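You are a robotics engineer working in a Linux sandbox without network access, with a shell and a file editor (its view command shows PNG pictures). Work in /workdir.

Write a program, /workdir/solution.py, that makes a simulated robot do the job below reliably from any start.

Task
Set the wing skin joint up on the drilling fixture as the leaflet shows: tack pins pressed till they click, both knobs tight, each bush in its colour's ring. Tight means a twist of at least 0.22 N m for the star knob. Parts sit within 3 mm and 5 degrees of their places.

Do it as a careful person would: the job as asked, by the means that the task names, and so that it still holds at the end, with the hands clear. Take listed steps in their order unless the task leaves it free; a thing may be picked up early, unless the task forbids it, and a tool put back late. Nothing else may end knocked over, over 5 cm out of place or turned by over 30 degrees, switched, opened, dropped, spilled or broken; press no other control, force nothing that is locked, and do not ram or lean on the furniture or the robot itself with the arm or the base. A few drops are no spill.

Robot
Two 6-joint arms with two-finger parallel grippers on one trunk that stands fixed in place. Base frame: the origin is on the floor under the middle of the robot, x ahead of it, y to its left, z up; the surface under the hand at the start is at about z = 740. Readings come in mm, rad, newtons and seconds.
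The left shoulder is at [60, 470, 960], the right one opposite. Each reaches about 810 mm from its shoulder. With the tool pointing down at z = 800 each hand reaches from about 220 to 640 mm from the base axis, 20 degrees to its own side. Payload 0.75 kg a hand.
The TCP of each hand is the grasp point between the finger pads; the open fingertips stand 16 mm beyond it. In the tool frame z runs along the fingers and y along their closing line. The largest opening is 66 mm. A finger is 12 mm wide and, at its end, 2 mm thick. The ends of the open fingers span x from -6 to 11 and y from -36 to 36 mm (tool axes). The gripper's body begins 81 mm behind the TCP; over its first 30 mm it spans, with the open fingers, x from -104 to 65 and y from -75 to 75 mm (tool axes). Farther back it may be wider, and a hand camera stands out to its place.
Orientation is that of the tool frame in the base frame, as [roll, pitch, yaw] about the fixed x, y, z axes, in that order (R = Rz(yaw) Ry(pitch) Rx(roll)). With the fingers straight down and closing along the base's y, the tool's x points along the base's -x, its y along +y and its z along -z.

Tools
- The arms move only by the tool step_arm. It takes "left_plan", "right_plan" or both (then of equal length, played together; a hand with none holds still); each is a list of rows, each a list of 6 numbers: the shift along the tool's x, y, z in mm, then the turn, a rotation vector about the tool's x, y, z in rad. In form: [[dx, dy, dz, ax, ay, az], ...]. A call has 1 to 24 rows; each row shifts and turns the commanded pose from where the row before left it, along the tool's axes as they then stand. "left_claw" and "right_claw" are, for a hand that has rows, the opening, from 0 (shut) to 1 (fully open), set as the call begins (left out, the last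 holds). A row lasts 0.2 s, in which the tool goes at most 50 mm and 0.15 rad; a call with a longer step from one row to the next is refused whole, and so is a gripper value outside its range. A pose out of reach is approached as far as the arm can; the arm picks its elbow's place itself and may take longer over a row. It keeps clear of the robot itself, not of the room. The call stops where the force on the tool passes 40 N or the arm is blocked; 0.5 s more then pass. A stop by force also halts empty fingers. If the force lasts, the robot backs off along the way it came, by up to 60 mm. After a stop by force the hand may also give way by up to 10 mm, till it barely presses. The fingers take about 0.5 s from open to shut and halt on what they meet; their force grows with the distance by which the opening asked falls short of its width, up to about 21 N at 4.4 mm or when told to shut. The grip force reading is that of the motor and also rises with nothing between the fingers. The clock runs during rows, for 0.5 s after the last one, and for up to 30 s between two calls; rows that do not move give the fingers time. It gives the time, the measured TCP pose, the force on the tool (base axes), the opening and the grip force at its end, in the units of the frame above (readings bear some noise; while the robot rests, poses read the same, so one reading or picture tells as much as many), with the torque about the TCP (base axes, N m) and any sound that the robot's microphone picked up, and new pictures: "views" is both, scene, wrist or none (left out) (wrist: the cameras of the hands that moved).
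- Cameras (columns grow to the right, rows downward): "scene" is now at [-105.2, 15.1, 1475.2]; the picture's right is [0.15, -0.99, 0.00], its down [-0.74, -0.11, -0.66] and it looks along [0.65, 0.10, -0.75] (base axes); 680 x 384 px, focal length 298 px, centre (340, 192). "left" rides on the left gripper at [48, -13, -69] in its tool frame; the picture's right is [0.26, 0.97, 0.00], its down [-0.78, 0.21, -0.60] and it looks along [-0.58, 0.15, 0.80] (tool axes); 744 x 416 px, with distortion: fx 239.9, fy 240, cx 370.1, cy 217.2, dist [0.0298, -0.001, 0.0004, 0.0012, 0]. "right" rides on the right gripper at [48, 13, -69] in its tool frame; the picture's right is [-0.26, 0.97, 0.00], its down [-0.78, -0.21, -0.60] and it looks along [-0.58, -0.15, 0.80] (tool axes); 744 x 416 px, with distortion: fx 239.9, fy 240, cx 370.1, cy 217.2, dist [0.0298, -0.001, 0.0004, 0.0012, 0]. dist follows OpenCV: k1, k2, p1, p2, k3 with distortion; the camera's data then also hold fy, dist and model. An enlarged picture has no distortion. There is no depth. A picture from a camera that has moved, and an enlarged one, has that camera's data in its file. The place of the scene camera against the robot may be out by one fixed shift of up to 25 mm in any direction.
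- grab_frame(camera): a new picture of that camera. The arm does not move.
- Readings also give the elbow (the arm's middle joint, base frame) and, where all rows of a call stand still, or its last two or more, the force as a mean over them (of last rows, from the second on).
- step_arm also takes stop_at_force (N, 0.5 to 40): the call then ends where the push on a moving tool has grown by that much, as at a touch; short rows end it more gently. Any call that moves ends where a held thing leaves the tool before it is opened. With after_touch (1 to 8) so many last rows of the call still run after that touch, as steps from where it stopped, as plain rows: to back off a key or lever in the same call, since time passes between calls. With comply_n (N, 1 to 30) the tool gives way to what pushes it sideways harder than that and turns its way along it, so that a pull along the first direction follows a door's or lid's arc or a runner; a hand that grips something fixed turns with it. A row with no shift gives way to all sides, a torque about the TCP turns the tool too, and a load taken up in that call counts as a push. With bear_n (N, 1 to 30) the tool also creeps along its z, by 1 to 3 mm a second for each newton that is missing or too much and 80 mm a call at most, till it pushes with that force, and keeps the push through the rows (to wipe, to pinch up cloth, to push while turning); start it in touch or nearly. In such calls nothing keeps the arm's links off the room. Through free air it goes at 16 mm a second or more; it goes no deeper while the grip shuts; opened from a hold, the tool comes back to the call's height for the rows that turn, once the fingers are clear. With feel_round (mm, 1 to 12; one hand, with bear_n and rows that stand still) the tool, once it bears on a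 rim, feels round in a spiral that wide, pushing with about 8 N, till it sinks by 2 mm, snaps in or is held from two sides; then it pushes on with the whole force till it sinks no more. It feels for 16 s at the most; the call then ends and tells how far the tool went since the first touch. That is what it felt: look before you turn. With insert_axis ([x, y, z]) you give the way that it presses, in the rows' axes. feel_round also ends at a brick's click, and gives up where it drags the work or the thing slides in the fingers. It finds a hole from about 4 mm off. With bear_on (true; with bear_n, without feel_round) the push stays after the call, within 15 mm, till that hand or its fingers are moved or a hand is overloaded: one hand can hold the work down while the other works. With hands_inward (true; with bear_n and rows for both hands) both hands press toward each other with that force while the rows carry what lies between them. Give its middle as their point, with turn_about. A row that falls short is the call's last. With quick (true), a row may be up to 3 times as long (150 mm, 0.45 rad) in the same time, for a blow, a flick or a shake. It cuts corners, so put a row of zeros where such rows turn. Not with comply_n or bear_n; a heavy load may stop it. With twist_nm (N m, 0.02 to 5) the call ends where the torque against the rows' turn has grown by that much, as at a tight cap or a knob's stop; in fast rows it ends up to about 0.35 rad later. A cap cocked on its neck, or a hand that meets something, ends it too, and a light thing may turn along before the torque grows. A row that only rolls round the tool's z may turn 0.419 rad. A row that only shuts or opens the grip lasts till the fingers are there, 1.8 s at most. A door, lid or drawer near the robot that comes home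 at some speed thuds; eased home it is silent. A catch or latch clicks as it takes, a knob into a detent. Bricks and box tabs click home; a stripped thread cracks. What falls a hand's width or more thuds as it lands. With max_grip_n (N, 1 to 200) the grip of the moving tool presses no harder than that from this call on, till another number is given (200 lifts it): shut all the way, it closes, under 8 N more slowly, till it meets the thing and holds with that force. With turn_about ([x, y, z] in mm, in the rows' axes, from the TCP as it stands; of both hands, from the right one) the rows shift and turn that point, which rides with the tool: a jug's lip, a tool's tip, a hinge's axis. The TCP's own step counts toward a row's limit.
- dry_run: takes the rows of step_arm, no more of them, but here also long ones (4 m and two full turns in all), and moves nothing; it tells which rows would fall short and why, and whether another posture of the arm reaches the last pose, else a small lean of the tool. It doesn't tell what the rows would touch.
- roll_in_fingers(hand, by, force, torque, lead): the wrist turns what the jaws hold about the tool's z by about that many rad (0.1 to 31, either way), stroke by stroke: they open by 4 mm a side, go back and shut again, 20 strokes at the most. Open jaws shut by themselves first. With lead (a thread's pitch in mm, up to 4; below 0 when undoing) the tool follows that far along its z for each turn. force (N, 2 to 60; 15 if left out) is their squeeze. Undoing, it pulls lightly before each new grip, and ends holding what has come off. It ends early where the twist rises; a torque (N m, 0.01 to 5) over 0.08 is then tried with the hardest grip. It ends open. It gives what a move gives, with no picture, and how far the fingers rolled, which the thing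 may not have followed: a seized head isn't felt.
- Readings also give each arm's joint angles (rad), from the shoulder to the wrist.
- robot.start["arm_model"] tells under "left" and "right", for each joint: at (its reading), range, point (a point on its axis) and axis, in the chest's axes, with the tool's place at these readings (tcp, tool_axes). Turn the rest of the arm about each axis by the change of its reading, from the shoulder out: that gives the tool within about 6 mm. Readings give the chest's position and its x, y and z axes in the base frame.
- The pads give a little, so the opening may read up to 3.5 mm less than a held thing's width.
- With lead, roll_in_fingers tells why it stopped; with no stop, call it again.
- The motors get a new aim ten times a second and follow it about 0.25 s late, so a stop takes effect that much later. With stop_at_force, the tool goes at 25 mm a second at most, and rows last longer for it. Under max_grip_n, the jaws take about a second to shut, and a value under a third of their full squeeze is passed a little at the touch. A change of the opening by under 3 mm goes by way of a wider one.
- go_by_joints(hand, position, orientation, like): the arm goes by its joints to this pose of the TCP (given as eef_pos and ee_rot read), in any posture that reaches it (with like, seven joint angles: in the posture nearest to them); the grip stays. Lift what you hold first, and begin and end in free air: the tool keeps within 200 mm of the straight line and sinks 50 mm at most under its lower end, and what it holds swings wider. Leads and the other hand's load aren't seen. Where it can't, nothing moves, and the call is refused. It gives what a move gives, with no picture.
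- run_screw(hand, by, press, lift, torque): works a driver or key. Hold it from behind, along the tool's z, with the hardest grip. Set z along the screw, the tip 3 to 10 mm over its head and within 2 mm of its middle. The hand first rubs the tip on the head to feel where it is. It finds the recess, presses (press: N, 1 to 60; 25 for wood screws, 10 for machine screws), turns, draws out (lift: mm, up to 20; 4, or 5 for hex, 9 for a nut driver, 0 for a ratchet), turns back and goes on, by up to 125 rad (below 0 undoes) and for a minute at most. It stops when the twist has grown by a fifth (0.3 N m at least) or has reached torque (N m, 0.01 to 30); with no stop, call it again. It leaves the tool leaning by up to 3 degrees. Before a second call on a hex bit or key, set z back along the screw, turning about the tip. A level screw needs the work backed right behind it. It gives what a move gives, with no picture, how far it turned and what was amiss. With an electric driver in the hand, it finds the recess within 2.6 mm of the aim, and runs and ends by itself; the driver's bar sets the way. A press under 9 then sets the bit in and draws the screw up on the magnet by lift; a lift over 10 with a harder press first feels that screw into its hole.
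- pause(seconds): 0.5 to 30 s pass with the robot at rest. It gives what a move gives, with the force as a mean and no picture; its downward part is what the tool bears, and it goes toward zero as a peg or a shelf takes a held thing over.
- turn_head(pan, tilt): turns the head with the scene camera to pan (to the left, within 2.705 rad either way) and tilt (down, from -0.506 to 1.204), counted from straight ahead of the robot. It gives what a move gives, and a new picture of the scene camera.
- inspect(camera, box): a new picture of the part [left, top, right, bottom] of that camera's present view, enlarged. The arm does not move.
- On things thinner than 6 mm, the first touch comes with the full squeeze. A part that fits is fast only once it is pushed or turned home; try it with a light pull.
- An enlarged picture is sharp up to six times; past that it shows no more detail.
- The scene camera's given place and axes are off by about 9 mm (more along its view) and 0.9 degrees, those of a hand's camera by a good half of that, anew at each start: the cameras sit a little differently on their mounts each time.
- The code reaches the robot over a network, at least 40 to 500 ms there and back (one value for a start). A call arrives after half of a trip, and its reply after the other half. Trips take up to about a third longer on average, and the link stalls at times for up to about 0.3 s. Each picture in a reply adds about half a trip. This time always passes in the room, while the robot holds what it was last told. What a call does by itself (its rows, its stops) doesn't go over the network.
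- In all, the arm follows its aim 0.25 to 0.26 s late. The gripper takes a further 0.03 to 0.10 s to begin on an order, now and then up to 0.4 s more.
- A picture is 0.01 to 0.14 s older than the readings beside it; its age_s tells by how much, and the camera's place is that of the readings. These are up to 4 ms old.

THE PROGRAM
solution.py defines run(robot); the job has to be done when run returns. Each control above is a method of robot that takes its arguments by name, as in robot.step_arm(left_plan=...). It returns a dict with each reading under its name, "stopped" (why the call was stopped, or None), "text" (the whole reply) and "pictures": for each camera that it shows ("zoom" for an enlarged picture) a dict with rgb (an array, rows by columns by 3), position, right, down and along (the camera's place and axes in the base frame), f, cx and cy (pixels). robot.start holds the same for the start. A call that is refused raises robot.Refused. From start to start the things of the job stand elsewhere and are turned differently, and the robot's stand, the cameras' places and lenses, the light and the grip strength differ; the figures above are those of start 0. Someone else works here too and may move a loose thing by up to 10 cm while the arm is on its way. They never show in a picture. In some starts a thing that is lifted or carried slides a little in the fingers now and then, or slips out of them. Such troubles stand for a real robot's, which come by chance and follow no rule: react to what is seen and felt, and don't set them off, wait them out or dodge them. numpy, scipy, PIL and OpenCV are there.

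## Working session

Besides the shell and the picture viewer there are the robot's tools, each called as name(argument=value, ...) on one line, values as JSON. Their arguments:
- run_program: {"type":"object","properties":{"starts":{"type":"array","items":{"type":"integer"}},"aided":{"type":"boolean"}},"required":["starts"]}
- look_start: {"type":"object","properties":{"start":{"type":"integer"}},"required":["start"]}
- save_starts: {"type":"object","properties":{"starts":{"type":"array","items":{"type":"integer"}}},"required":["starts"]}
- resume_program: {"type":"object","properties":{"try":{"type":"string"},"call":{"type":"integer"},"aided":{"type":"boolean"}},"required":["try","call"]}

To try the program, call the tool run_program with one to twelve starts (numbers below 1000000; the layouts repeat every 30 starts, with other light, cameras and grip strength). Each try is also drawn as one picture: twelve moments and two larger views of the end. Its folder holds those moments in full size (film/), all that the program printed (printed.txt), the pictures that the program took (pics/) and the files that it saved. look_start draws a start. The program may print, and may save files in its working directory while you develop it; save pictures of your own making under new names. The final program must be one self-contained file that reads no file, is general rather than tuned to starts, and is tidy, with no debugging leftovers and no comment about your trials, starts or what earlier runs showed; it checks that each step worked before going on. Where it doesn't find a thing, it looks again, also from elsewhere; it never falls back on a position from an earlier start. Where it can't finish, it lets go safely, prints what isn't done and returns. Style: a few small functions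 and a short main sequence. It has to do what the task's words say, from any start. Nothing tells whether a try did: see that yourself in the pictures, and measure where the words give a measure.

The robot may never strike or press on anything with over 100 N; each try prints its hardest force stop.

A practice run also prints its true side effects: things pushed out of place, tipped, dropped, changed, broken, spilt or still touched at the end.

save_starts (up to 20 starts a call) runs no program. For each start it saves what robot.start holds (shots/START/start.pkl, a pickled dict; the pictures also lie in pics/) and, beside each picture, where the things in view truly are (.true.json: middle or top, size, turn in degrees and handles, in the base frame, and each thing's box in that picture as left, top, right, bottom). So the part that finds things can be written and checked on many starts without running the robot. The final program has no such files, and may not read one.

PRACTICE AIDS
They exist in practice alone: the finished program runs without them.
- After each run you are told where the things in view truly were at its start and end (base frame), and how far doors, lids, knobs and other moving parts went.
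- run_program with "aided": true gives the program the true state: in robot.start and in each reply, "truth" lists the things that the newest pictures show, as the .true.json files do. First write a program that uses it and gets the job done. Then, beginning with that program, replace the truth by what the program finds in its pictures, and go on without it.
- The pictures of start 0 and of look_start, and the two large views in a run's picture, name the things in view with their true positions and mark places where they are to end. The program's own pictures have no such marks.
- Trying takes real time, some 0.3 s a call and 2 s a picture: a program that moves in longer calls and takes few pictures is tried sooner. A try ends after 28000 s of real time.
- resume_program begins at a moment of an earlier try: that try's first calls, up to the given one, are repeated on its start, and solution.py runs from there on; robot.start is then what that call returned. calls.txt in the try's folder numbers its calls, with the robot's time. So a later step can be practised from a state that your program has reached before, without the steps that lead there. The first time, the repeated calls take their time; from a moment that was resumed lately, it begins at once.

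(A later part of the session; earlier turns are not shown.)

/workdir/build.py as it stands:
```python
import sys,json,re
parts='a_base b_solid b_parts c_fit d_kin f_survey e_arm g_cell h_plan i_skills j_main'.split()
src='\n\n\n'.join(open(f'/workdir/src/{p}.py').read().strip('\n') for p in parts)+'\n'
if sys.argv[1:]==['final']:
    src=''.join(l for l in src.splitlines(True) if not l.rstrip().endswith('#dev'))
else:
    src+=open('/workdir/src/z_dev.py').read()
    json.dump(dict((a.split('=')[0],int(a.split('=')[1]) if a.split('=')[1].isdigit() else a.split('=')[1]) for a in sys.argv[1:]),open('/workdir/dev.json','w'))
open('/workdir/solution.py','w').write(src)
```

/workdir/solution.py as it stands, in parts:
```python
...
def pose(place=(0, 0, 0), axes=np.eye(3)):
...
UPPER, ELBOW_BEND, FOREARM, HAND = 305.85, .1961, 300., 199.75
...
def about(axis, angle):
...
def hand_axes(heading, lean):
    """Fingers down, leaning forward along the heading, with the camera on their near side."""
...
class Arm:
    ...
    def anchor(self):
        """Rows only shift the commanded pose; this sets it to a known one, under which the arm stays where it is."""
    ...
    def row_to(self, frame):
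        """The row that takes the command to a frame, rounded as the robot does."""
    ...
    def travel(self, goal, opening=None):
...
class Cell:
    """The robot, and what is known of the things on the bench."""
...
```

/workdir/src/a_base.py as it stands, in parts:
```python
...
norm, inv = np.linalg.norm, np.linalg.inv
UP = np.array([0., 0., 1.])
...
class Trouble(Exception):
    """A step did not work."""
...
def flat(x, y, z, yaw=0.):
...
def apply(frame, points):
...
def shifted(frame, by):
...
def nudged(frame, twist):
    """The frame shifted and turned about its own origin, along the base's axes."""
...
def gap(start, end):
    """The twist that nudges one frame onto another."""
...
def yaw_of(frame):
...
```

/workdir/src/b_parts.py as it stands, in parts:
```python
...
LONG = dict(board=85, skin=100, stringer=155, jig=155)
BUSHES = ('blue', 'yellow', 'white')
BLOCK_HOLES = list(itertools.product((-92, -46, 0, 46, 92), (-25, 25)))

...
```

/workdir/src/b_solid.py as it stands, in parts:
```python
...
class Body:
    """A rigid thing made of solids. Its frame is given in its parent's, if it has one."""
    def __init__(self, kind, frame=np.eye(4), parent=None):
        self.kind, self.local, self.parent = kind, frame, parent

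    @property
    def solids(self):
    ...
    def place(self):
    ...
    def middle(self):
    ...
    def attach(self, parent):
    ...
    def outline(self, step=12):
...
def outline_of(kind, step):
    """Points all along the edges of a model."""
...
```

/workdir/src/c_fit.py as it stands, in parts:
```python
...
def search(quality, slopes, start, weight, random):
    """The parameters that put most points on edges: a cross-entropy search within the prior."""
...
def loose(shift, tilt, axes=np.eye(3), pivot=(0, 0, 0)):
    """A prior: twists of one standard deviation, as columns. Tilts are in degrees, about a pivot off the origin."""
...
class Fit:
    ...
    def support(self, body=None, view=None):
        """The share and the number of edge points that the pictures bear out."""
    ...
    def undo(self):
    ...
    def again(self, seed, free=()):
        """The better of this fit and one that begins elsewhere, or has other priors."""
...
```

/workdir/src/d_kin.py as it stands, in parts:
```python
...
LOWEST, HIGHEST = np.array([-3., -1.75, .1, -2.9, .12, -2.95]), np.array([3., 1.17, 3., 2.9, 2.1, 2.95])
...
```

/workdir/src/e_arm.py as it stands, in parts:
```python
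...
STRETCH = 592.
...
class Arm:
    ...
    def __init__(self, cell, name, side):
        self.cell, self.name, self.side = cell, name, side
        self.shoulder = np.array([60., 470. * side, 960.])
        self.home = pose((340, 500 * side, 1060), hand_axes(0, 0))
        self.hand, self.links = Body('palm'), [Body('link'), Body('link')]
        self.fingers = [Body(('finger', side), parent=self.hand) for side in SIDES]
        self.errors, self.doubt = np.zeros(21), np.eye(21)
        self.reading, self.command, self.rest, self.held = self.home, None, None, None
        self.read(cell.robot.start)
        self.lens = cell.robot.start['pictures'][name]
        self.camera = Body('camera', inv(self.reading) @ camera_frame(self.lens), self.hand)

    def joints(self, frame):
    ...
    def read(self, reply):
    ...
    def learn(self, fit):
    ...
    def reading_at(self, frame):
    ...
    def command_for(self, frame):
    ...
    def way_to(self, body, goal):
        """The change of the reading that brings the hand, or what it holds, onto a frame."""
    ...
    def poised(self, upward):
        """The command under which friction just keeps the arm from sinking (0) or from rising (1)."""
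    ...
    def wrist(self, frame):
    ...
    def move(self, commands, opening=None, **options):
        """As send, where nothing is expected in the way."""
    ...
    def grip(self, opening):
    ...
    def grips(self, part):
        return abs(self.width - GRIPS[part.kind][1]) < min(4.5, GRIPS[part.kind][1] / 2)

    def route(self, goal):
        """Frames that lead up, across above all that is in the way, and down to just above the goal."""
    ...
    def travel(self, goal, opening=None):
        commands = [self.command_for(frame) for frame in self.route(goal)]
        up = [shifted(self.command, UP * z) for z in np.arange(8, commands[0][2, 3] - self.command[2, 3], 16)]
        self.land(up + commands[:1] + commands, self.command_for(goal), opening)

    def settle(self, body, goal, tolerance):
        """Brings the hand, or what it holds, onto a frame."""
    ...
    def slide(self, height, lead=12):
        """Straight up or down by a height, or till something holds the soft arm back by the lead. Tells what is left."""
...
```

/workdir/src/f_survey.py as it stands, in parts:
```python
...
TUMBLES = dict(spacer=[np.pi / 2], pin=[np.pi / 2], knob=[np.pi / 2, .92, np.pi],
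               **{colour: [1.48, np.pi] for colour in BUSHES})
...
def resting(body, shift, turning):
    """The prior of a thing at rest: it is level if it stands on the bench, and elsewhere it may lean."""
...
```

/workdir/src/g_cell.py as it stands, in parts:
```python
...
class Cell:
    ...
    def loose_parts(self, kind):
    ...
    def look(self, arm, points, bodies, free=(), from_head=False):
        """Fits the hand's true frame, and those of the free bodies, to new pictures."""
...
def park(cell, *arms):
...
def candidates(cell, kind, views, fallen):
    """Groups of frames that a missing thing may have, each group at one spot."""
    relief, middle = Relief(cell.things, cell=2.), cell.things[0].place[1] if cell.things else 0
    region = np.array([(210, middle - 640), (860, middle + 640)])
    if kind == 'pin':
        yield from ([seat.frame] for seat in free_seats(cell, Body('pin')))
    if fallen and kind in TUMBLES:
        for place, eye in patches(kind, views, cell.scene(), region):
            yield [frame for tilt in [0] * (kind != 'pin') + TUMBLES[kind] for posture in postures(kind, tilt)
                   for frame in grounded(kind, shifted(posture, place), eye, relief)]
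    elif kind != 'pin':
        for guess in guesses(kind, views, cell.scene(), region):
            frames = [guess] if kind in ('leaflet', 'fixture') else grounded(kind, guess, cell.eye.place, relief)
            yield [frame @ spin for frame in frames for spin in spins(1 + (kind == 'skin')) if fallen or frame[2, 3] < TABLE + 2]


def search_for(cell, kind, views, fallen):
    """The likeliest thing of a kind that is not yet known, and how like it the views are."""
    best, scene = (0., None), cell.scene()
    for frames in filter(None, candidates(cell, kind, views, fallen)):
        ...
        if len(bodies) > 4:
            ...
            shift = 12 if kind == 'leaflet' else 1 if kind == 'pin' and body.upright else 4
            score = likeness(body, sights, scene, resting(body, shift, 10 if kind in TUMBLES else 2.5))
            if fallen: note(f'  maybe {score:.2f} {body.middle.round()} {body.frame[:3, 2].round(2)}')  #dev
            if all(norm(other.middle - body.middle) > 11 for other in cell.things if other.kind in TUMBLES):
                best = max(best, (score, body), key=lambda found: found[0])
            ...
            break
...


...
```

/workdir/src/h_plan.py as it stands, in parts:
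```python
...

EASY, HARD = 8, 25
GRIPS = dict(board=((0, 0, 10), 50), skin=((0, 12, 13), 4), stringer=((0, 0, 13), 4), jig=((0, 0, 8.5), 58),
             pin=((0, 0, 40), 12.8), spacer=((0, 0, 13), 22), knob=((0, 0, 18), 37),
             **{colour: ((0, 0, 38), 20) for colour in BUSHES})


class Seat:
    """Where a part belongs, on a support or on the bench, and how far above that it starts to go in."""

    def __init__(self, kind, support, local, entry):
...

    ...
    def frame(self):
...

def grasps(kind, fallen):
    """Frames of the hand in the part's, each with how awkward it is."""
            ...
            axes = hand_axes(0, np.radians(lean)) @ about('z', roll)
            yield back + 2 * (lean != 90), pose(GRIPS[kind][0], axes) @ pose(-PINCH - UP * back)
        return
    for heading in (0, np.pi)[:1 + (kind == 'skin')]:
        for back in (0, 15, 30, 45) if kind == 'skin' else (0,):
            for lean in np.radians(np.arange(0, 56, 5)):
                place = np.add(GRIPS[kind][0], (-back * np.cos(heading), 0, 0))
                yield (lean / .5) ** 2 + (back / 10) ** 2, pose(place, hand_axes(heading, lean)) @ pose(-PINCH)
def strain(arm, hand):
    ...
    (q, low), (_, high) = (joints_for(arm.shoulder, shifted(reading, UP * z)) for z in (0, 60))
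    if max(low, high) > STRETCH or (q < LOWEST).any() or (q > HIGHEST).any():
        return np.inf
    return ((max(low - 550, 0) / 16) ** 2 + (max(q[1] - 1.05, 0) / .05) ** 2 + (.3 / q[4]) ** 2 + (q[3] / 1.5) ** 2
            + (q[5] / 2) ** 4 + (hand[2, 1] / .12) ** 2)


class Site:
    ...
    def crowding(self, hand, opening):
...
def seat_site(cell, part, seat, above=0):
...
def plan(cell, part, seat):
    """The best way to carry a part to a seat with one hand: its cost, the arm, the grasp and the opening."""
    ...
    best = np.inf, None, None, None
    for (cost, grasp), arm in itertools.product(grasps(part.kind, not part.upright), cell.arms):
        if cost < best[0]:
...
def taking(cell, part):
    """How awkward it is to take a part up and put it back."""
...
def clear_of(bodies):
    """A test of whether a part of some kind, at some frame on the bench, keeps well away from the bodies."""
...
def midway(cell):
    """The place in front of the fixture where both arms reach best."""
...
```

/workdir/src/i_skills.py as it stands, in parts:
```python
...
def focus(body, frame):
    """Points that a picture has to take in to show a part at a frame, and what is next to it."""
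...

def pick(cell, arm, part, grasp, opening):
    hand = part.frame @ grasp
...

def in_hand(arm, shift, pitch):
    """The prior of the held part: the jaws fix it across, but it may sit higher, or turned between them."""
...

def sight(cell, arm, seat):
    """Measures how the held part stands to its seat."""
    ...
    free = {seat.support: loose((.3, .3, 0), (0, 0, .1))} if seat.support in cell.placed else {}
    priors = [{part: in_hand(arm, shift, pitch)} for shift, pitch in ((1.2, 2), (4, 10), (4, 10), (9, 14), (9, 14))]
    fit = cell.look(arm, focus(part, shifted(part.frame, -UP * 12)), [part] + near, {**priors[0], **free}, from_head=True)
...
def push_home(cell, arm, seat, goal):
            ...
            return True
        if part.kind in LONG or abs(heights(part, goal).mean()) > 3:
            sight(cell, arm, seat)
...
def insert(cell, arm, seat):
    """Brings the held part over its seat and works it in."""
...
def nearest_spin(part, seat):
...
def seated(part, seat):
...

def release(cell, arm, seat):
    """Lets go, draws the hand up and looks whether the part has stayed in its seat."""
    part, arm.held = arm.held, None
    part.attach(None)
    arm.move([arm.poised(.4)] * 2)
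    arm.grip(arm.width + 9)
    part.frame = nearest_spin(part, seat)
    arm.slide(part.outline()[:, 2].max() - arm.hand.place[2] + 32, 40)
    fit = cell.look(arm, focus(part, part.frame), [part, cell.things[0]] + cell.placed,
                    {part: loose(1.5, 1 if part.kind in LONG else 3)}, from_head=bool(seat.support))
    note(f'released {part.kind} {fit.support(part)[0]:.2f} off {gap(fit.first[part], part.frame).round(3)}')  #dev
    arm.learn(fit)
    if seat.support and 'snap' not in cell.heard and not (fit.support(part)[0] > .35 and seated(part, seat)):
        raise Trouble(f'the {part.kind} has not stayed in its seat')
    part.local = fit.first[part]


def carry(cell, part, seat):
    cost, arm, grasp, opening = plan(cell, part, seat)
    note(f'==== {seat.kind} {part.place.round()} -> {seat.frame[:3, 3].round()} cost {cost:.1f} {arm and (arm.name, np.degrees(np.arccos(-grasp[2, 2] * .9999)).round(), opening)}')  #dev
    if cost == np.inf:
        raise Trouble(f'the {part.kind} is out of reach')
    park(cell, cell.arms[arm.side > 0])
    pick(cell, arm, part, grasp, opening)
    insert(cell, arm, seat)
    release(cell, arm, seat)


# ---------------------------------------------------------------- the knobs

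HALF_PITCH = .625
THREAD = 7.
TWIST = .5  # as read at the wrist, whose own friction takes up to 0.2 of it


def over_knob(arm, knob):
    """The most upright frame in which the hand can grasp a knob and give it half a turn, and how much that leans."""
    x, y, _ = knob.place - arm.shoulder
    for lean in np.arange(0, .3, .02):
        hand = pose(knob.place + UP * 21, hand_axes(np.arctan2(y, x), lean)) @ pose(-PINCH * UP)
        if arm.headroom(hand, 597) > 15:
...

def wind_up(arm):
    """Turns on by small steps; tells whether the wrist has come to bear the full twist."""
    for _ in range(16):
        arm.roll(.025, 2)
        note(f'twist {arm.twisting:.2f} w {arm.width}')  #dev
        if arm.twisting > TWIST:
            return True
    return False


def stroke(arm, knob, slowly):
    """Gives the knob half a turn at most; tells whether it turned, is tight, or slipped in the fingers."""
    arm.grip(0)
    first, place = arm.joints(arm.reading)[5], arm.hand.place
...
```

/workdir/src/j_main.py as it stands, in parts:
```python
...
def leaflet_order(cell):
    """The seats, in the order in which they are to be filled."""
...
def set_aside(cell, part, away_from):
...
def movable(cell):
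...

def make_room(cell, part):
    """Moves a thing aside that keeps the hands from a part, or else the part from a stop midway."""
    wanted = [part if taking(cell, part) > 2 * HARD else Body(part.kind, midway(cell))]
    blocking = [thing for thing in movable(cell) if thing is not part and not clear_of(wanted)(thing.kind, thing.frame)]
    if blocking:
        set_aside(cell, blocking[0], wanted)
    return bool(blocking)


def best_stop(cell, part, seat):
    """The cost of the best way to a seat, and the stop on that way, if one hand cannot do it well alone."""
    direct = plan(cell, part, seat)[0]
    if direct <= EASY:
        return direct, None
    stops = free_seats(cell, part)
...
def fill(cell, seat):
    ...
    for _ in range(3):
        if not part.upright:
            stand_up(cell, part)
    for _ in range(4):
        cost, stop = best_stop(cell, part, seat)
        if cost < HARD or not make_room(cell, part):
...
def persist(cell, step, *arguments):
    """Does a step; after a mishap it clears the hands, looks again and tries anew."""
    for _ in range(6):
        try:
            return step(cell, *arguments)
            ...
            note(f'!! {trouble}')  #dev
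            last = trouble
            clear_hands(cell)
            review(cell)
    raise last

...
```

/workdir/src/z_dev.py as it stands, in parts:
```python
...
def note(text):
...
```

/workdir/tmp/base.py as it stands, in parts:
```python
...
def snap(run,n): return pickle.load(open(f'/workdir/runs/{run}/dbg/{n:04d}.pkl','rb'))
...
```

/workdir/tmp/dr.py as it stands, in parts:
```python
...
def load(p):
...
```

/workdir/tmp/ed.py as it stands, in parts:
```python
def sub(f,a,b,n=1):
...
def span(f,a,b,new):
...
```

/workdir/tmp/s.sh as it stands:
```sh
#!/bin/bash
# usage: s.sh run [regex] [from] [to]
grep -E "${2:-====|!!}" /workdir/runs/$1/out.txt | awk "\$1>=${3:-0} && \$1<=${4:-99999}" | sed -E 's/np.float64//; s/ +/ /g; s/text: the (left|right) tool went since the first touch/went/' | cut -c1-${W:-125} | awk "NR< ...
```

```bash
cd /workdir && d=runs/029_start13/dbg; python tmp/m.py tmp/a.jpg 2 230 $d/0213.jpg $d/0218.jpg $d/0226.jpg $d/0277.jpg $d/0237.jpg $d/0265.jpg $d/0284.jpg $d/0287.jpg $d/0301.jpg;  N=70 bash tmp/s.sh 029_start13 '.' 279 323 | grep -v 'check\|anchor\|maybe' | cut -c1-105
```

```text
 284 666 522 look spacer 0.13/21 fixture 0.75/224 board 0.97/29 skin 0.98/167 stringer 0.97/89 |x| 2.7
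 284 666 522 released spacer 0.13 off [-0.201 0.169 0.664 0.01 0.052 0. ]
 284 666 522 ==== spacer [325. -9. 740.] -> [325. 51. 740.] cost 0.2 ('left', (5.0), 38)
 287 677 529 look spacer 0.20/38 |x| 1.1
 287 677 531 find spacer 0.83 (array([323.1, -16.1, 750.3]), array([-1. , -0.01, -0.01]))
 287 677 531 !! the spacer is not where it was
 295 695 549 direct inf stop-over 0.5
 295 695 550 ==== spacer [335. -15. 750.] -> [325. -9. 740.] cost 6.2 ('left', (50.0), 38)
 297 709 555 text: left hand out of reach, approached as far as the arm can: row 12 (row 12: the arm woul
 299 711 556 text: left hand out of reach, approached as far as the arm can: row 1 (row 1: the arm would 
 301 712 558 look spacer 0.96/98 |x| 1.4
 301 712 558 settle palm off 23.23 miss [-16.9 -16. -32.1] [ 17. -3. -63.]
 302 712 559 text: left hand out of reach, approached as far as the arm can: row 1 (row 1: the arm would 
 303 713 559 settle palm off 23.04 miss [-16.8 -15.7 -30.7] [ 18. -3. -62.]
 304 714 560 text: left hand out of reach, approached as far as the arm can: row 1 (row 1: the arm would 
 305 715 560 settle palm off 23.01 miss [-16.7 -15.8 -30.6] [ 20. -3. -62.]
 306 719 562 settle palm off 21.96 miss [-16.6 -14.4 -28.7] [ 8. -10. -66.]
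 307 720 562 text: left hand out of reach, approached as far as the arm can: row 1 (row 1: the arm would 
 308 720 563 settle palm off 21.69 miss [-16.6 -14. -28.6] [ 9. -10. -64.]
 309 724 564 settle palm off 21.60 miss [-16.8 -13.6 -29.1] [ 3. -17. -68.]
 310 725 565 text: left hand out of reach, approached as far as the arm can: row 1 (row 1: the arm would 
 311 726 565 settle palm off 21.49 miss [-16.9 -13.3 -29. ] [ 2. -17. -66.]
 312 730 567 settle palm off 19.60 miss [-16.8 -10.2 -29.5] [ -1. -17. -66.]
 313 731 567 text: left hand out of reach, approached as far as the arm can: row 1 (row 1: the arm would 
 314 731 568 !! the left hand does not get to its place
```

View /workdir/tmp/a.jpg

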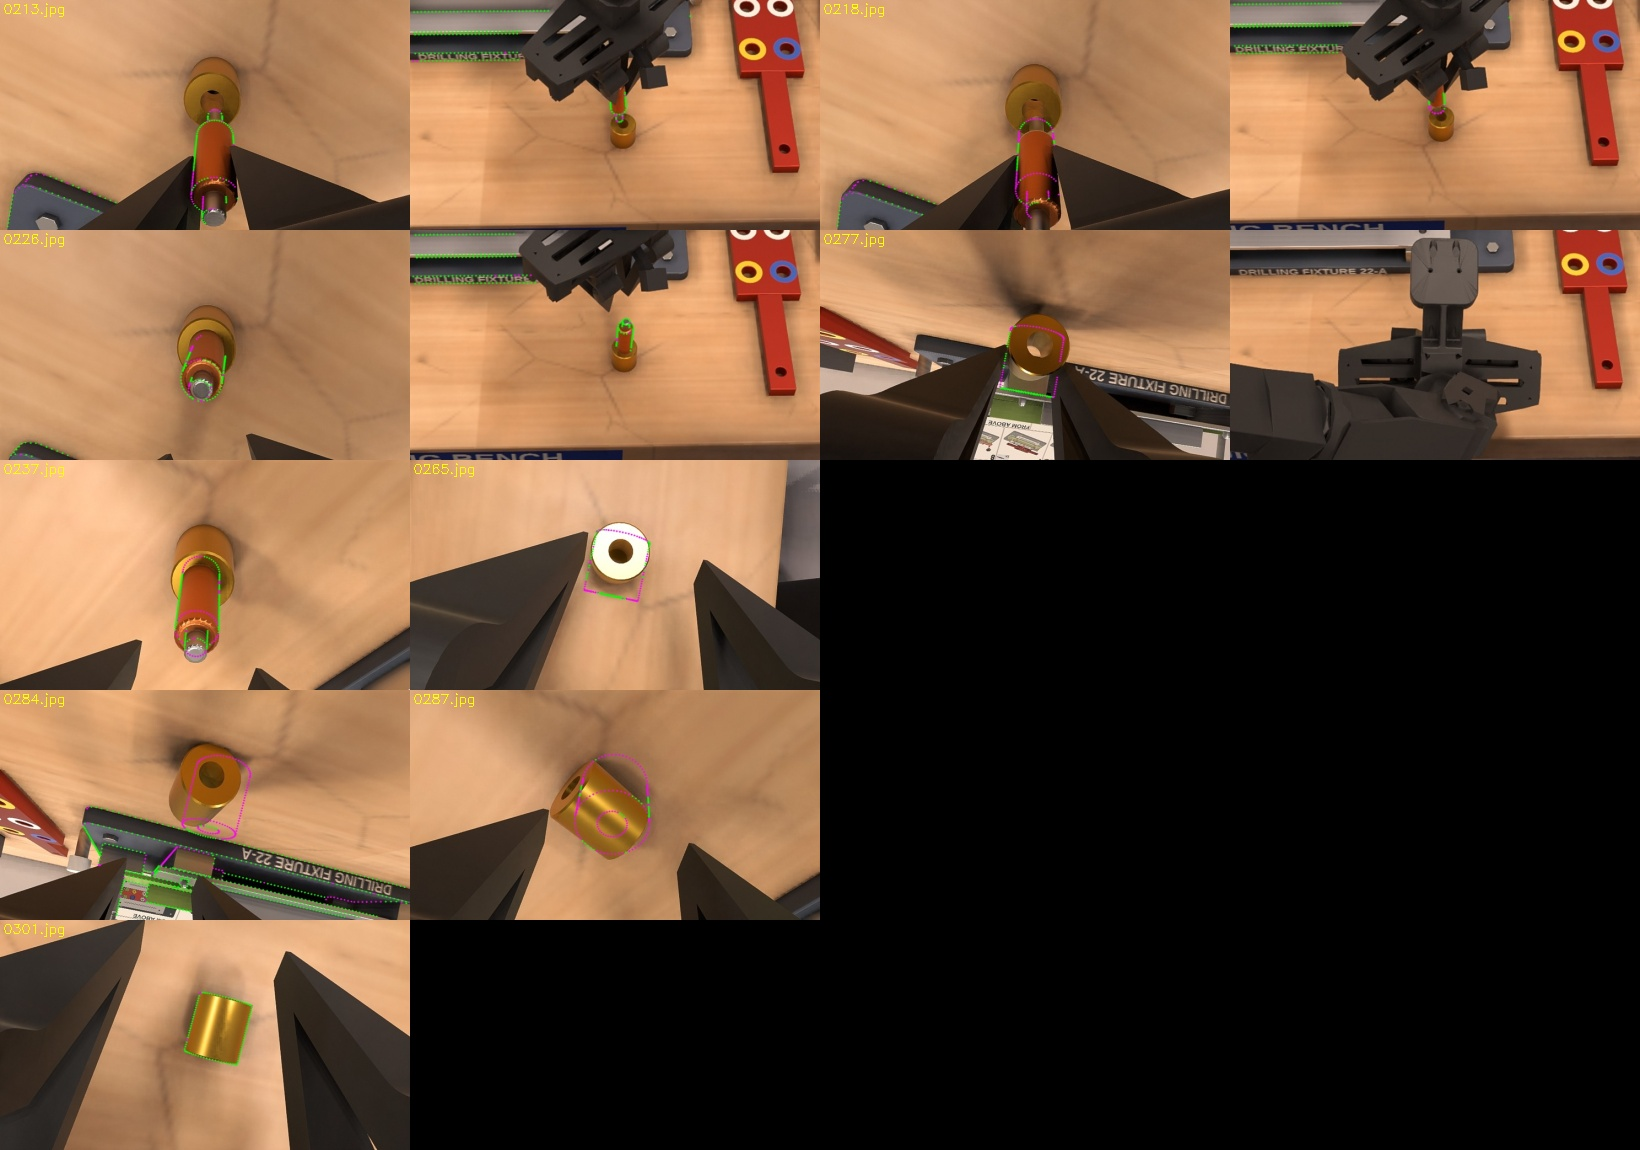

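```bash
cd /workdir && grep -m1 'out of reach, appr' runs/029_start13/out.txt | cut -c1-330; cat > tmp/stat.py <<'E'
import re,sys,glob,collections,numpy as np
S=collections.defaultdict(list)
for f in sorted(sum((glob.glob(f'/workdir/runs/{r}_*/out.txt') for r in sys.argv[1:]),[])):
    L=open(f).read().split('\n'); kind=None
    for i,l in enumerate(L):
        m=re.search(r'==== (\w+) ',l)
        if m: kind=m[1]; first=True; pushes=0
        m=re.search(r'look (\w+) (\d\.\d\d)/',l)
        if m and kind and first and kind!='tighten': S['pick',kind].append(float(m[2])); first=False
        if '@ pushed' in l or '@ felt' in l: pushes+=1
        m=re.search(r'released (\w+) (\S+) off \[(.*)\]',l)
        if m: S['rel',m[1]].append(float(m[2])); S['pushes',m[1]].append(pushes); v=np.array(m[3].split(),float); S['off',m[1]].append(round(np.hypot(*v[:2]),1)); S['dz',m[1]].append(round(abs(v[2]),1))
for k in sorted(S):
    v=sorted(S[k]); print(k,len(v),*(v[:5] if k[0] in('pick','rel') else v[::-1][:6]),'med',v[len(v)//2])
E
python tmp/stat.py 028 029 | sed "s/[(',)]//g" | paste - - | column -t -s$'\t'; cat > tmp/x1.py <<'E'
exec(open('/workdir/tmp/base.py').read())
cell,views,bodies,free=snap('029_start13',301)
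arm=cell.arms[0]; print(arm.joints(arm.reading),arm.angles,arm.joints(arm.command))
p=bodies[0]; c,a,g,o=plan(cell,p,Seat('spacer',None,flat(325,-9,740),0)); h=p.frame@g
for z in (0,30,60,120): print(c,a.name,a.joints(a.reading_at(shifted(h,UP*z))))
E
OMP_NUM_THREADS=1 python tmp/x1.py
```

```text
 297    709   555    text: left hand out of reach, approached as far as the arm can: row 12 (row 12: the arm would meet the robot's body; short by 9.0 mm and 0.035 rad)
[-1.263  0.801  1.321  0.8    1.008  1.351] [1.262, 0.799, 0.0, 1.323, -0.801, 1.005, -1.351] [-1.268  0.786  1.319  0.799  1.003  1.352]
6.216546623958578 left [-1.301  0.933  1.293  0.87   0.939  1.279]
6.216546623958578 left [-1.301  0.868  1.307  0.841  0.97   1.328]
6.216546623958578 left [-1.301  0.808  1.31   0.812  1.007  1.381]
6.216546623958578 left [-1.301  0.705  1.283  0.756  1.095  1.491]bash: column: command not found
```

```bash
cd /workdir && python tmp/stat.py 028 029 | sed "s/[(',)]//g" | paste - - ; python build.py; cat >> solution.py <<'E'

def run(robot):
    import re
    cell = Cell(robot)
    for arm in cell.arms:
        arm.anchor(); arm.travel(arm.home)
    arm = cell.arms[0]; arm.anchor(); home = arm.command
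    for z in (900, 960, 1060):
      for heading, lean, roll in ((0, .8, 0), (0, .8, np.pi), (-.8, .8, 0), (-1.2, .0, 0), (.8, .6, 0)):
        out = []
        for y in (-40, 60, 120, 180, 240):
            axes = hand_axes(heading, lean) @ about('z', roll)
            arm.command = home
            frames = [pose(np.array((x, y, z)) + HAND * axes[:, 2], axes) for x in np.arange(300, 70, -10)]
            text = robot.dry_run(left_plan=[arm.row_to(f) for f in frames])['text']
            m = re.search(r'row (\d+)[^;]*?: ([^;]{0,60})', text)
            out.append(f'{310 - 10 * int(m[1])}{"B" if "body" in m[2] else "?"}' if m else '-')
        print(z, heading, lean, round(roll), out)
    print(text[:500])
E
```

```text
dz blue 3 0.6 0.2 0.1 med 0.2	dz board 9 1.5 1.4 0.8 0.8 0.8 0.7 med 0.8
dz jig 6 0.7 0.6 0.6 0.4 0.4 0.1 med 0.6	dz knob 6 0.6 0.6 0.5 0.4 0.2 0.2 med 0.5
dz pin 32 2.3 2.2 2.0 1.8 1.4 1.3 med 0.6	dz skin 16 0.8 0.3 0.2 0.2 0.2 0.2 med 0.2
dz spacer 25 3.6 1.9 1.8 1.8 1.6 1.6 med 1.1	dz stringer 11 1.5 0.9 0.5 0.4 0.4 0.2 med 0.2
dz white 3 0.5 0.4 0.1 med 0.4	dz yellow 2 0.9 0.3 med 0.9
off blue 3 2.4 0.9 0.9 med 0.9	off board 9 2.0 1.1 1.1 1.1 1.0 1.0 med 1.0
off jig 6 0.7 0.6 0.5 0.5 0.4 0.2 med 0.5	off knob 6 1.2 1.1 0.8 0.7 0.6 0.5 med 0.8
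off pin 32 4.9 4.3 3.9 3.0 2.8 2.0 med 0.6	off skin 16 2.6 2.3 1.0 0.8 0.8 0.8 med 0.6
off spacer 25 5.6 2.7 2.3 2.0 1.6 1.4 med 0.6	off stringer 11 2.2 1.7 1.2 1.1 0.8 0.5 med 0.5
off white 3 1.7 0.5 0.3 med 0.5	off yellow 2 1.1 0.9 med 1.1
pick blue 3 0.76 0.81 0.86 med 0.81	pick board 11 0.98 0.98 0.99 0.99 1.0 med 1.0
pick jig 6 0.94 0.94 0.95 0.96 0.96 med 0.96	pick knob 6 0.59 0.62 0.64 0.66 0.75 med 0.66
pick pin 33 0.0 0.61 0.68 0.7 0.79 med 0.87	pick skin 18 0.83 0.86 0.86 0.87 0.88 med 0.94
pick spacer 33 0.0 0.1 0.11 0.13 0.2 med 0.8	pick stringer 12 0.11 0.77 0.79 0.8 0.8 med 0.84
pick white 3 0.62 0.66 0.73 med 0.66	pick yellow 2 0.43 0.8 med 0.8
pushes blue 3 1 1 0 med 1	pushes board 9 2 2 1 1 1 1 med 1
pushes jig 6 2 2 2 2 2 0 med 2	pushes knob 6 2 1 1 1 1 1 med 1
pushes pin 32 3 2 2 2 2 1 med 1	pushes skin 16 3 2 2 2 2 2 med 1
pushes spacer 25 2 2 1 1 1 1 med 0	pushes stringer 11 2 2 2 2 2 2 med 2
pushes white 3 1 1 0 med 1	pushes yellow 2 1 1 med 1
rel blue 3 0.67 0.74 0.9 med 0.74	rel board 9 0.97 0.97 0.98 0.98 0.98 med 0.98
rel jig 6 0.95 0.96 0.96 0.97 0.97 med 0.97	rel knob 6 0.68 0.7 0.7 0.71 0.72 med 0.71
rel pin 32 0.16 0.68 0.7 0.74 0.76 med 0.85	rel skin 16 0.9 0.93 0.95 0.95 0.95 med 0.98
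rel spacer 25 0.05 0.13 0.13 0.61 0.61 med 0.76	rel stringer 11 0.81 0.84 0.89 0.91 0.95 med 0.95
rel white 3 0.71 0.72 0.76 med 0.72	rel yellow 2 0.81 0.89 med 0.89
```

run_program(starts=[13])

```text
start 13: the program ran to its end; ended at 23 s after 82 calls; force stops 0; side effects: none; picture: runs/030_start13/film.png
truly, at the start (base frame, mm): backing board middle [369.0, 347.0, 748.0], turned -84.0 degrees; skin panel middle [583.0, 398.0, 752.0], turned 6.0 degrees; skin panel middle [532.0, 578.0, 752.0], turned 140.0 degrees; primed splice stringer middle [357.0, 66.0, 752.0], turned -84.0 degrees; drill jig bar middle [466.0, -166.0, 746.0], turned 0.0 degrees; blue slip bush middle [740.0, -407.0, 761.0], turned -22.0 degrees; blue slip bush middle [340.0, -428.0, 761.0], turned -22.0 degrees; yellow slip bush middle [387.0, -439.0, 761.0], turned 128.0 degrees; yellow slip bush middle [605.0, -408.0, 761.0], turned 65.0 degrees; white slip bush middle [383.0, -510.0, 761.0], turned 99.0 degrees; white slip bush middle [482.0, -103.0, 761.0], turned 102.0 degrees; brass spacer middle [392.0, -249.0, 752.0], turned 172.0 degrees; brass spacer middle [341.0, -233.0, 752.0], turned -30.0 degrees; copper tack pin middle [452.0, -246.0, 784.0], turned -98.0 degrees; copper tack pin middle [446.0, -296.0, 784.0], turned -98.0 degrees; copper tack pin middle [498.0, -253.0, 784.0], turned -98.0 degrees
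truly, at the end (base frame, mm): backing board middle [369.0, 347.0, 748.0], turned -84.0 degrees; skin panel middle [583.0, 398.0, 752.0], turned 6.0 degrees; skin panel middle [532.0, 578.0, 752.0], turned 140.0 degrees; primed splice stringer middle [357.0, 66.0, 752.0], turned -84.0 degrees; drill jig bar middle [466.0, -166.0, 746.0], turned 0.0 degrees; blue slip bush middle [740.0, -407.0, 761.0], turned -22.0 degrees; blue slip bush middle [340.0, -428.0, 761.0], turned -22.0 degrees; yellow slip bush middle [387.0, -439.0, 761.0], turned 128.0 degrees; yellow slip bush middle [605.0, -408.0, 761.0], turned 65.0 degrees; white slip bush middle [383.0, -510.0, 761.0], turned 99.0 degrees; white slip bush middle [482.0, -103.0, 761.0], turned 102.0 degrees; brass spacer middle [392.0, -249.0, 752.0], turned 172.0 degrees; brass spacer middle [341.0, -233.0, 752.0], turned -30.0 degrees; copper tack pin middle [452.0, -246.0, 784.0], turned -98.0 degrees; copper tack pin middle [446.0, -296.0, 784.0], turned -98.0 degrees; copper tack pin middle [498.0, -253.0, 784.0], turned -98.0 degrees
900 0 0.8 0 ['160B', '160B', '160B', '160B', '150B']
900 0 0.8 3 ['190B', '190B', '190B', '190B', '190B']
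900 -0.8 0.8 0 ['180B', '180B', '180B', '300?', '300?']
900 -1.2 0.0 0 ['250B', '240B', '250B', '240B', '250B']
900 0.8 0.6 0 ['190B', '190B', '190B', '190B', '190B']
960 0 0.8 0 ['130B', '130B', '130B', '130B', '130B']
960 0 0.8 3 ['190B', '190B', '190B', '190B', '190B']
960 -0.8 0.8 0 ['150B', '150B', '150B', '300?', '300?']
960 -1.2 0.0 0 ['240B', '240B', '240B', '240B', '240B']
960 0.8 0.6 0 ['170B', '170B', '170B', '170B', '170B']
1060 0 0.8 0 ['-', '-', '-', '-', '-']
1060 0 0.8 3 ['-', '-', '-', '-', '-']
1060 -0.8 0.8 0 ['-', '-', '-', '-', '-']
1060 -1.2 0.0 0 ['-', '-', '-', '-', '-']
1060 0.8 0.6 0 ['-', '-', '-', '-', '-']
every row is in reach
```

```bash
cd /workdir && N=70 bash tmp/s.sh 029_start11 '====|!!|find|released|stopped: .*left the|look (spacer|yellow)' 150 410 | cut -c1-125; ls runs/029_start11/dbg/*.jpg | tr '\n' ' ' | sed 's#runs/029_start11/dbg/##g; s/.jpg//g' | cut -c 110-330
```

```text
 170 465 364 released stringer 0.97 off [ 0.181 -0.318 -0.208 -0.003 0.001 -0.001]
 170 465 368 ==== spacer [ 306. -337. 740.] -> [285. 13. 740.] cost 0.5 ('right', (1.0), 38)
 175 490 382 look spacer 0.00/0 |x| 0.0
 175 490 382 find spacer 0.01 (array([ 315.7, -404.4, 781.1]), array([ 0.11, -0.99, -0.03]))
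 175 490 382 !! the spacer is not where it was
 184 508 398 find spacer 0.81 (array([ 240.4, -396. , 752. ]), array([0., 0., 1.]))
 184 508 403 ==== spacer [ 240. -396. 740.] -> [285. 13. 740.] cost 1.0 ('right', (1.0), 38)
 187 526 410 look spacer 0.70/112 |x| 1.5
 197 551 425 look spacer 0.73/123 |x| 0.7
 204 563 433 look spacer 0.84/145 fixture 1.00/21 |x| 1.5
 204 563 433 released spacer 0.84 off [ 0.577 -1.224 -0.233 0.011 0. -0. ]
 204 563 433 ==== pin [ 423. -299. 754.] -> [285. 13. 746.] cost 0.2 ('right', (1.0), 28.8)
 232 632 478 released pin 0.16 off [ 2.529 1.137 -1.142 0.006 -0.037 0. ]
 232 632 478 !! the pin has not stayed in its seat
 242 650 499 find pin 0.30 (array([298. , 1.3, 746.1]), array([-1. , 0.01, 0. ]))
 244 650 504 find spacer 0.46 (array([277.4, 2.4, 764.5]), array([-0.04, -0.01, 1. ]))
 244 650 504 ==== pin [331. 1. 746.] -> [ 691. -318. 746.] cost 9.4 ('right', (50.0), 28.8)
 248 670 514 find pin 0.49 (array([279.4, 1.9, 791.6]), array([-0.06, 0.01, 1. ]))
 248 670 514 !! the pin is not where it was
 257 692 532 ==== pin [279. 1. 758.] -> [470. 143. 758.] cost 0.2 ('left', (1.0), 28.8)
 287 775 593 released pin 0.91 off [-0.142 -0.003 1.315 0.006 -0.018 0. ]
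 287 775 595 ==== pin [ 429. -348. 754.] -> [428. 143. 758.] cost 7.5 ('right', (45.0), 28.8)
 322 871 671 released pin 0.92 off [-0.247 0.371 0.293 0.006 -0.007 -0. ]
 322 871 672 ==== pin [ 377. -304. 753.] -> [473. -57. 758.] cost 0.5 ('right', (10.0), 28.8)
 350 932 716 released pin 0.82 off [-0.142 -0.194 -0.206 0.01 0.004 -0. ]
 350 932 717 ==== pin [ 386. -356. 754.] -> [431. -57. 758.] cost 0.4 ('right', (5.0), 28.8)
 381 1016 778 released pin 0.80 off [-0.562 -0.141 1.993 -0.005 -0.013 0. ]
 381 1016 779 ==== spacer [278. 2. 752.] -> [ 452. -112. 776.] cost 0.2 ('right', (1.0), 38)
 384 1026 785 look spacer 0.36/56 |x| 1.6
 384 1026 786 find spacer 0.53 (array([283.1, 2.1, 752. ]), array([0., 0., 1.]))
 384 1026 786 !! the spacer is not where it was
 394 1046 810 find white 0.87 (array([541.2, -67.1, 771.2]), array([0., 0., 1.]))
 394 1046 811 ==== spacer [284. 2. 740.] -> [ 452. -112. 776.] cost 0.2 ('right', (1.0), 38)
 397 1065 819 look spacer 0.82/142 |x| 1.4
 407 1086 836 look spacer 0.75/151 fixture 0.77/296 skin 0.94/118 skin 0.96/135 stringer 0.97/451 pin 0.95/62 pin 0.87/161 |x
 0116 0125 0129 0134 0137 0147 0156 0165 0170 0175 0187 0197 0204 0207 0218 0224 0232 0248 0260 0272 0280 0287 0292 0304 0310 0314 0322 0325 0336 0342 0350 0353 0364 0374 0381 0384 0397 0407 0420 0423 0433 0441 0447 0457 
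```

```bash
cd /workdir && export OMP_NUM_THREADS=1; python - <<'E'
exec(open('tmp/ed.py').read())
# base plate, shunned frames
sub('h_plan.py','''    if max(low, high) > STRETCH or (q < LOWEST).any() or (q > HIGHEST).any():
        return np.inf
''','''    if max(low, high) > STRETCH or (q < LOWEST).any() or (q > HIGHEST).any():
        return np.inf
    if (apply(reading, outline_of('palm', 99))[:, ::2] < BASE_PLATE).all(1).any():
        return np.inf
    failures = sum(norm(other[:2, 3] - hand[:2, 3]) < 25 and norm(other[:3, :3] - hand[:3, :3]) < .3 for other in arm.shunned)
''')
sub('h_plan.py','+ (hand[2, 1] / .12) ** 2)','+ (hand[2, 1] / .12) ** 2 + 4 * failures)')
sub('h_plan.py','EASY, HARD = 8, 25\n',"EASY, HARD = 8, 25\nBASE_PLATE = (222, 835)  # how far ahead and how high the robot's own base keeps the hands off\n")
sub('e_arm.py','''        self.read(cell.robot.start)
''','''        self.goal, self.shunned = self.home, []
        self.read(cell.robot.start)
''')
sub('e_arm.py','''        commands = [self.command_for(frame) for frame in self.route(goal)]
''','''        self.goal = goal
        commands = [self.command_for(frame) for frame in self.route(goal)]
''')
sub('j_main.py','''            last = trouble
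''','''            last = trouble
            for arm in cell.arms:
                arm.shunned.append(arm.goal)
''')
# grips as a property of the body
sub('b_solid.py','''        self.kind, self.local, self.parent = kind, frame, parent
''','''        self.kind, self.local, self.parent = kind, frame, parent
        self.handle, self.width = GRIPS.get(kind, (None, None))
''')
span('h_plan.py','GRIPS = dict(','\n\nclass Seat','')
sub('b_parts.py','BLOCK_HOLES =','''GRIPS = dict(board=((0, 0, 10), 50), skin=((0, 12, 13), 4), stringer=((0, 0, 13), 4), jig=((0, 0, 8.5), 58),
             pin=((0, 0, 40), 12.8), spacer=((0, 0, 13), 22), knob=((0, 0, 18), 37),
             **{colour: ((0, 0, 38), 20) for colour in BUSHES})
BLOCK_HOLES =''')
sub('e_arm.py','abs(self.width - GRIPS[part.kind][1]) < min(4.5, GRIPS[part.kind][1] / 2)','abs(self.width - part.width) < min(4.5, part.width / 2)')
sub('h_plan.py','def grasps(kind, fallen):','def grasps(part):')
sub('h_plan.py','    if fallen:\n','    if not part.upright:\n')
sub('h_plan.py','pose(GRIPS[kind][0], axes)','pose(part.handle, axes)')
sub('h_plan.py',"(kind == 'skin')","(part.kind == 'skin')")
sub('h_plan.py',"if kind == 'skin' else","if part.kind == 'skin' else")
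sub('h_plan.py','np.add(GRIPS[kind][0],','np.add(part.handle,')
sub('h_plan.py','GRIPS[part.kind][1]','part.width')
sub('h_plan.py','grasps(part.kind, not part.upright)','grasps(part)')
span('i_skills.py','def pick','def in_hand','''def examine(cell, arm, part):
    """Measures the part below the hand. A small one that fits badly may have tumbled into another posture."""
    fit = cell.look(arm, focus(part, part.frame), [part], {part: resting(part, 1.5, 1 if part.kind in LONG else 5)})
    for seed in (1, 2):
        if fit.support()[0] < .55:
            fit = fit.again(seed, {part: resting(part, 3, 2 if part.kind in LONG else 10)})
    if fit.support()[0] < (.55 if part.upright else .8):
        cell.things.remove(part)
        score, rival = search_for(cell, part.kind, fit.views, True) if part.kind in TUMBLES else (0, None)
        note(f'rival {score:.2f} {rival and (rival.middle.round(), rival.frame[:3, 2].round(2))} against {fit.support()[0]:.2f}')  #dev
        if fit.support()[0] < max(.42, score):
            fit.undo()
            cell.things += [rival] * int(score > .35)
            raise Trouble(f'the {part.kind} is not where it was')
        cell.things.append(part)
    arm.learn(fit)


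def take_hold(cell, part, seat):
    """Closes the hand that can best bring a part to a seat on it; tells which arm that is."""
    cost, arm, grasp, opening = plan(cell, part, seat)
    note(f'==== {seat.kind} {part.place.round()} -> {seat.frame[:3, 3].round()} cost {cost:.1f} {arm and (arm.name, np.degrees(np.arccos(-grasp[2, 2] * .9999)).round(), opening)}')  #dev
    if cost == np.inf:
        raise Trouble(f'the {part.kind} is out of reach')
    park(cell, cell.arms[arm.side > 0])
    above = part.outline()[:, 2].max() - (part.frame @ grasp)[2, 3] + 22
    arm.travel(shifted(part.frame @ grasp, UP * (above + 10)), opening)
    examine(cell, arm, part)
    hand = part.frame @ grasp
    arm.settle(arm.hand, shifted(hand, UP * above), 1.3)
    if arm.slide(hand[2, 3] - arm.hand.place[2]) > 4:
        raise Trouble(f'the fingers met something above the {part.kind}')
    arm.grip(0)
    note(f'pick width {arm.width} miss {gap(arm.hand.frame, hand).round(3)}')  #dev
    if not arm.grips(part):
        raise Trouble(f'the fingers missed the {part.kind}')
    part.attach(arm.hand)
    arm.held = part
    part.local = shifted(part.local, (0, -apply(part.local, part.handle)[1], 0))
    return arm


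''')
span('i_skills.py','def sight','    priors =','''def surroundings(cell, seat):
    """The things around a seat that tell where it is, with the prior of its support if that can be pushed about."""
    if seat.support in (None, cell.things[0]):
        return [cell.things[0]] + cell.placed, {}
    return [seat.support, cell.things[0]] + cell.placed, {seat.support: resting(seat.support, 2, .3)}


def sight(cell, arm, seat):
    """Measures how the held part stands to its seat."""
    part, (near, free) = arm.held, surroundings(cell, seat)
''')
sub('i_skills.py','''        if part.kind in LONG or abs(heights''','''        if part.kind in LONG or seat.support is not cell.things[0] or abs(heights''')
span('i_skills.py','def release','# ---------------------------------------------------------------- the knobs','''def release(cell, arm, seat):
    """Lets go, draws the hand up and looks whether the part has stayed in its seat."""
    part, arm.held, (near, free) = arm.held, None, surroundings(cell, seat)
    part.attach(None)
    arm.move([arm.poised(.4)] * 2)
    arm.grip(arm.width + 9)
    part.frame = nearest_spin(part, seat)
    arm.slide(part.outline()[:, 2].max() - arm.hand.place[2] + 32, 40)
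    prior = loose(1.5, 1 if part.kind in LONG else 3) if seat.support else resting(part, 3, 3)
    fit = cell.look(arm, focus(part, part.frame), [part] + near, {part: prior, **free}, from_head=bool(seat.support))
    for seed in (1, 2):
        if fit.support(part)[0] < .55:
            fit = fit.again(seed)
    note(f'released {part.kind} {fit.support(part)[0]:.2f} off {gap(fit.first[part], part.frame).round(3)}')  #dev
    arm.learn(fit)
    if not seat.support:
        return
    if 'snap' not in cell.heard and not (fit.support(part)[0] > .35 and seated(part, seat)):
        raise Trouble(f'the {part.kind} has not stayed in its seat')
    part.frame = nearest_spin(part, seat)


def carry(cell, part, seat):
    arm = take_hold(cell, part, seat)
    if arm.slide(30, 22) > 12:
        raise Trouble(f'the {part.kind} does not come up')
    insert(cell, arm, seat)
    release(cell, arm, seat)


def drawn(jig, far):
    """The jig's frame when it is drawn along its length toward the robot."""
    return shifted(jig.frame, -far * np.sign(jig.frame[0, 0]) * jig.frame[:3, 0])


def draw_out(cell, jig):
    """Draws the jig along the bench by one of its arms, till the fingers have room at its middle."""
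    start = jig.frame
    for goal in [drawn(jig, far) for far in range(50, 140, 15)]:
        jig.frame = goal
        if taking(cell, jig) < EASY:
            break
    jig.frame, seat = start, Seat('jig', None, goal, 0)
    jig.handle, jig.width = (-98, 0, 8.5), 22
    try:
        arm = take_hold(cell, jig, seat)
        way = arm.way_to(jig, shifted(jig.frame, goal[:3, 3] - start[:3, 3]))
        arm.move([nudged(arm.poised(.5), way * share) for share in np.linspace(0, 1, 20)])
        release(cell, arm, Seat('jig', None, flat(*jig.place[:2], start[2, 3], yaw_of(jig.frame)), 0))
    finally:
        jig.handle, jig.width = GRIPS['jig']


''')
span('j_main.py','def make_room','def best_stop','''def make_room(cell, part):
    """Clears what keeps the hands from a part, or else the part from a stop midway; tells whether there was any."""
    hemmed_in = taking(cell, part) > 2 * HARD
    wanted = [part] if hemmed_in else [Body(part.kind, midway(cell))]
    wanted += [Body('jig', drawn(part, 100))] * (hemmed_in and part.kind == 'jig')
    blocking = [thing for thing in movable(cell) if thing is not part and not clear_of(wanted)(thing.kind, thing.frame)]
    if blocking:
        set_aside(cell, min(blocking, key=lambda thing: norm(thing.place - wanted[0].place)), wanted)
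    elif len(wanted) > 1:
        draw_out(cell, part)
    return bool(blocking) or len(wanted) > 1


''')
sub('j_main.py','    for _ in range(4):\n        cost, stop','    for _ in range(6):\n        cost, stop')
sub('j_main.py','> 2 * HARD','> 2 * HARD') 
sub('j_main.py','hemmed_in = taking(cell, part) > 2 * HARD','hemmed_in = bool(taking(cell, part) > 2 * HARD)')
sub('g_cell.py','''resting(body, shift, 10 if kind in TUMBLES else 2.5))
''','''resting(body, shift, 10 if kind in TUMBLES else 2.5)) - .08 * (not body.upright)
''')
span('i_skills.py','def wind_up','def stroke','''def wind_up(arm):
    """Turns on by small steps; tells whether the wrist has come to bear the twist that it takes."""
    most = 0
    for _ in range(10):
        arm.roll(.025, 2)
        note(f'twist {arm.twisting:.2f} w {arm.width}')  #dev
        most = max(most, arm.twisting)
        if most > TWIST + .08:
            break
    return most > TWIST


''')
sub('i_skills.py','TWIST = .5  #','TWIST = .44  #')
E
python build.py; cat > tmp/x1.py <<'E'
exec(open('/workdir/tmp/base.py').read())
cell=pickle.load(open(sorted(glob.glob('runs/029_start16/state*'))[0],'rb'))
for a in cell.arms: a.shunned=[]
for t in cell.things: t.handle,t.width=GRIPS.get(t.kind,(0,0))
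for seat in list(leaflet_order(cell)):
    p=cell.loose_parts(seat.kind)[0]; site=seat_site(cell,p,seat); res=[]
    for arm in cell.arms:
        r=[]
        for c,g in grasps(p):
            for f in site.frames:
                h=f@g; s=max(norm(arm.wrist(shifted(arm.reading_at(h),UP*z))) for z in (0,60))
                if s<660 and site.crowding(h,min(p.width+8,66))<np.inf: r.append((round(s),round(np.degrees(np.arccos(-g[2,2]*.9999))),round(c,1),site.crowding(h,min(p.width+8,66))))
        res.append(sorted(r)[:2])
    print(seat.kind,seat.frame[:2,3].round(),str(res).replace('np.float64',''))
    p.frame=seat.frame; cell.placed.append(p)
    if seat.kind=='knob': p.frame=shifted(p.frame,-UP*7); print([over_knob(a,p)[0] for a in cell.arms])
E
python tmp/x1.py
```

```text
board [564.  -6.] [[(601, 40, (1.9), 1), (610, 35, (1.5), 0)], [(594, 40, (1.9), 1), (602, 35, (1.5), 0)]]
skin [526.  -6.] [[(520, 50, (23.3), 5), (526, 45, (22.7), 1)], [(515, 50, (23.3), 5), (520, 45, (22.7), 1)]]
skin [602.  -6.] [[(607, 50, (23.3), 5), (612, 45, (22.7), 1)], [(603, 50, (23.3), 5), (608, 45, (22.7), 1)]]
stringer [564.  -6.] [[(602, 40, (1.9), 5), (611, 35, (1.5), 1)], [(595, 40, (1.9), 5), (604, 35, (1.5), 1)]]
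pin [584.  94.] [[(470, 55, (3.7), 9), (481, 50, (3.0), 8)], [(603, 50, (3.0), 13), (612, 50, (3.0), 7)]]
pin [542.  94.] [[(436, 55, (3.7), 0), (437, 55, (3.7), 0)], [(564, 55, (3.7), 1), (575, 50, (3.0), 1)]]
pin [ 585. -106.] [[(615, 50, (3.0), 13), (625, 50, (3.0), 7)], [(464, 55, (3.7), 13), (473, 55, (3.7), 3)]]
pin [ 543. -106.] [[(577, 55, (3.7), 1), (589, 50, (3.0), 1)], [(428, 55, (3.7), 0), (428, 55, (3.7), 0)]]
spacer [ 564. -161.] [[], [(413, 55, (3.7), 0), (420, 55, (3.7), 0)]]
spacer [563. 149.] [[(420, 55, (3.7), 0), (424, 55, (3.7), 0)], [(659, 40, (1.9), 3)]]
jig [564.  -6.] [[(604, 40, (1.9), 5), (614, 35, (1.5), 1)], [(597, 40, (1.9), 5), (607, 35, (1.5), 1)]]Traceback (most recent call last):
  File "/workdir/tmp/x1.py", line 6, in <module>
    p=cell.loose_parts(seat.kind)[0]; site=seat_site(cell,p,seat); res=[]
      ~~~~~~~~~~~~~~~~~~~~~~~~~~~^^^
IndexError: list index out of range
```

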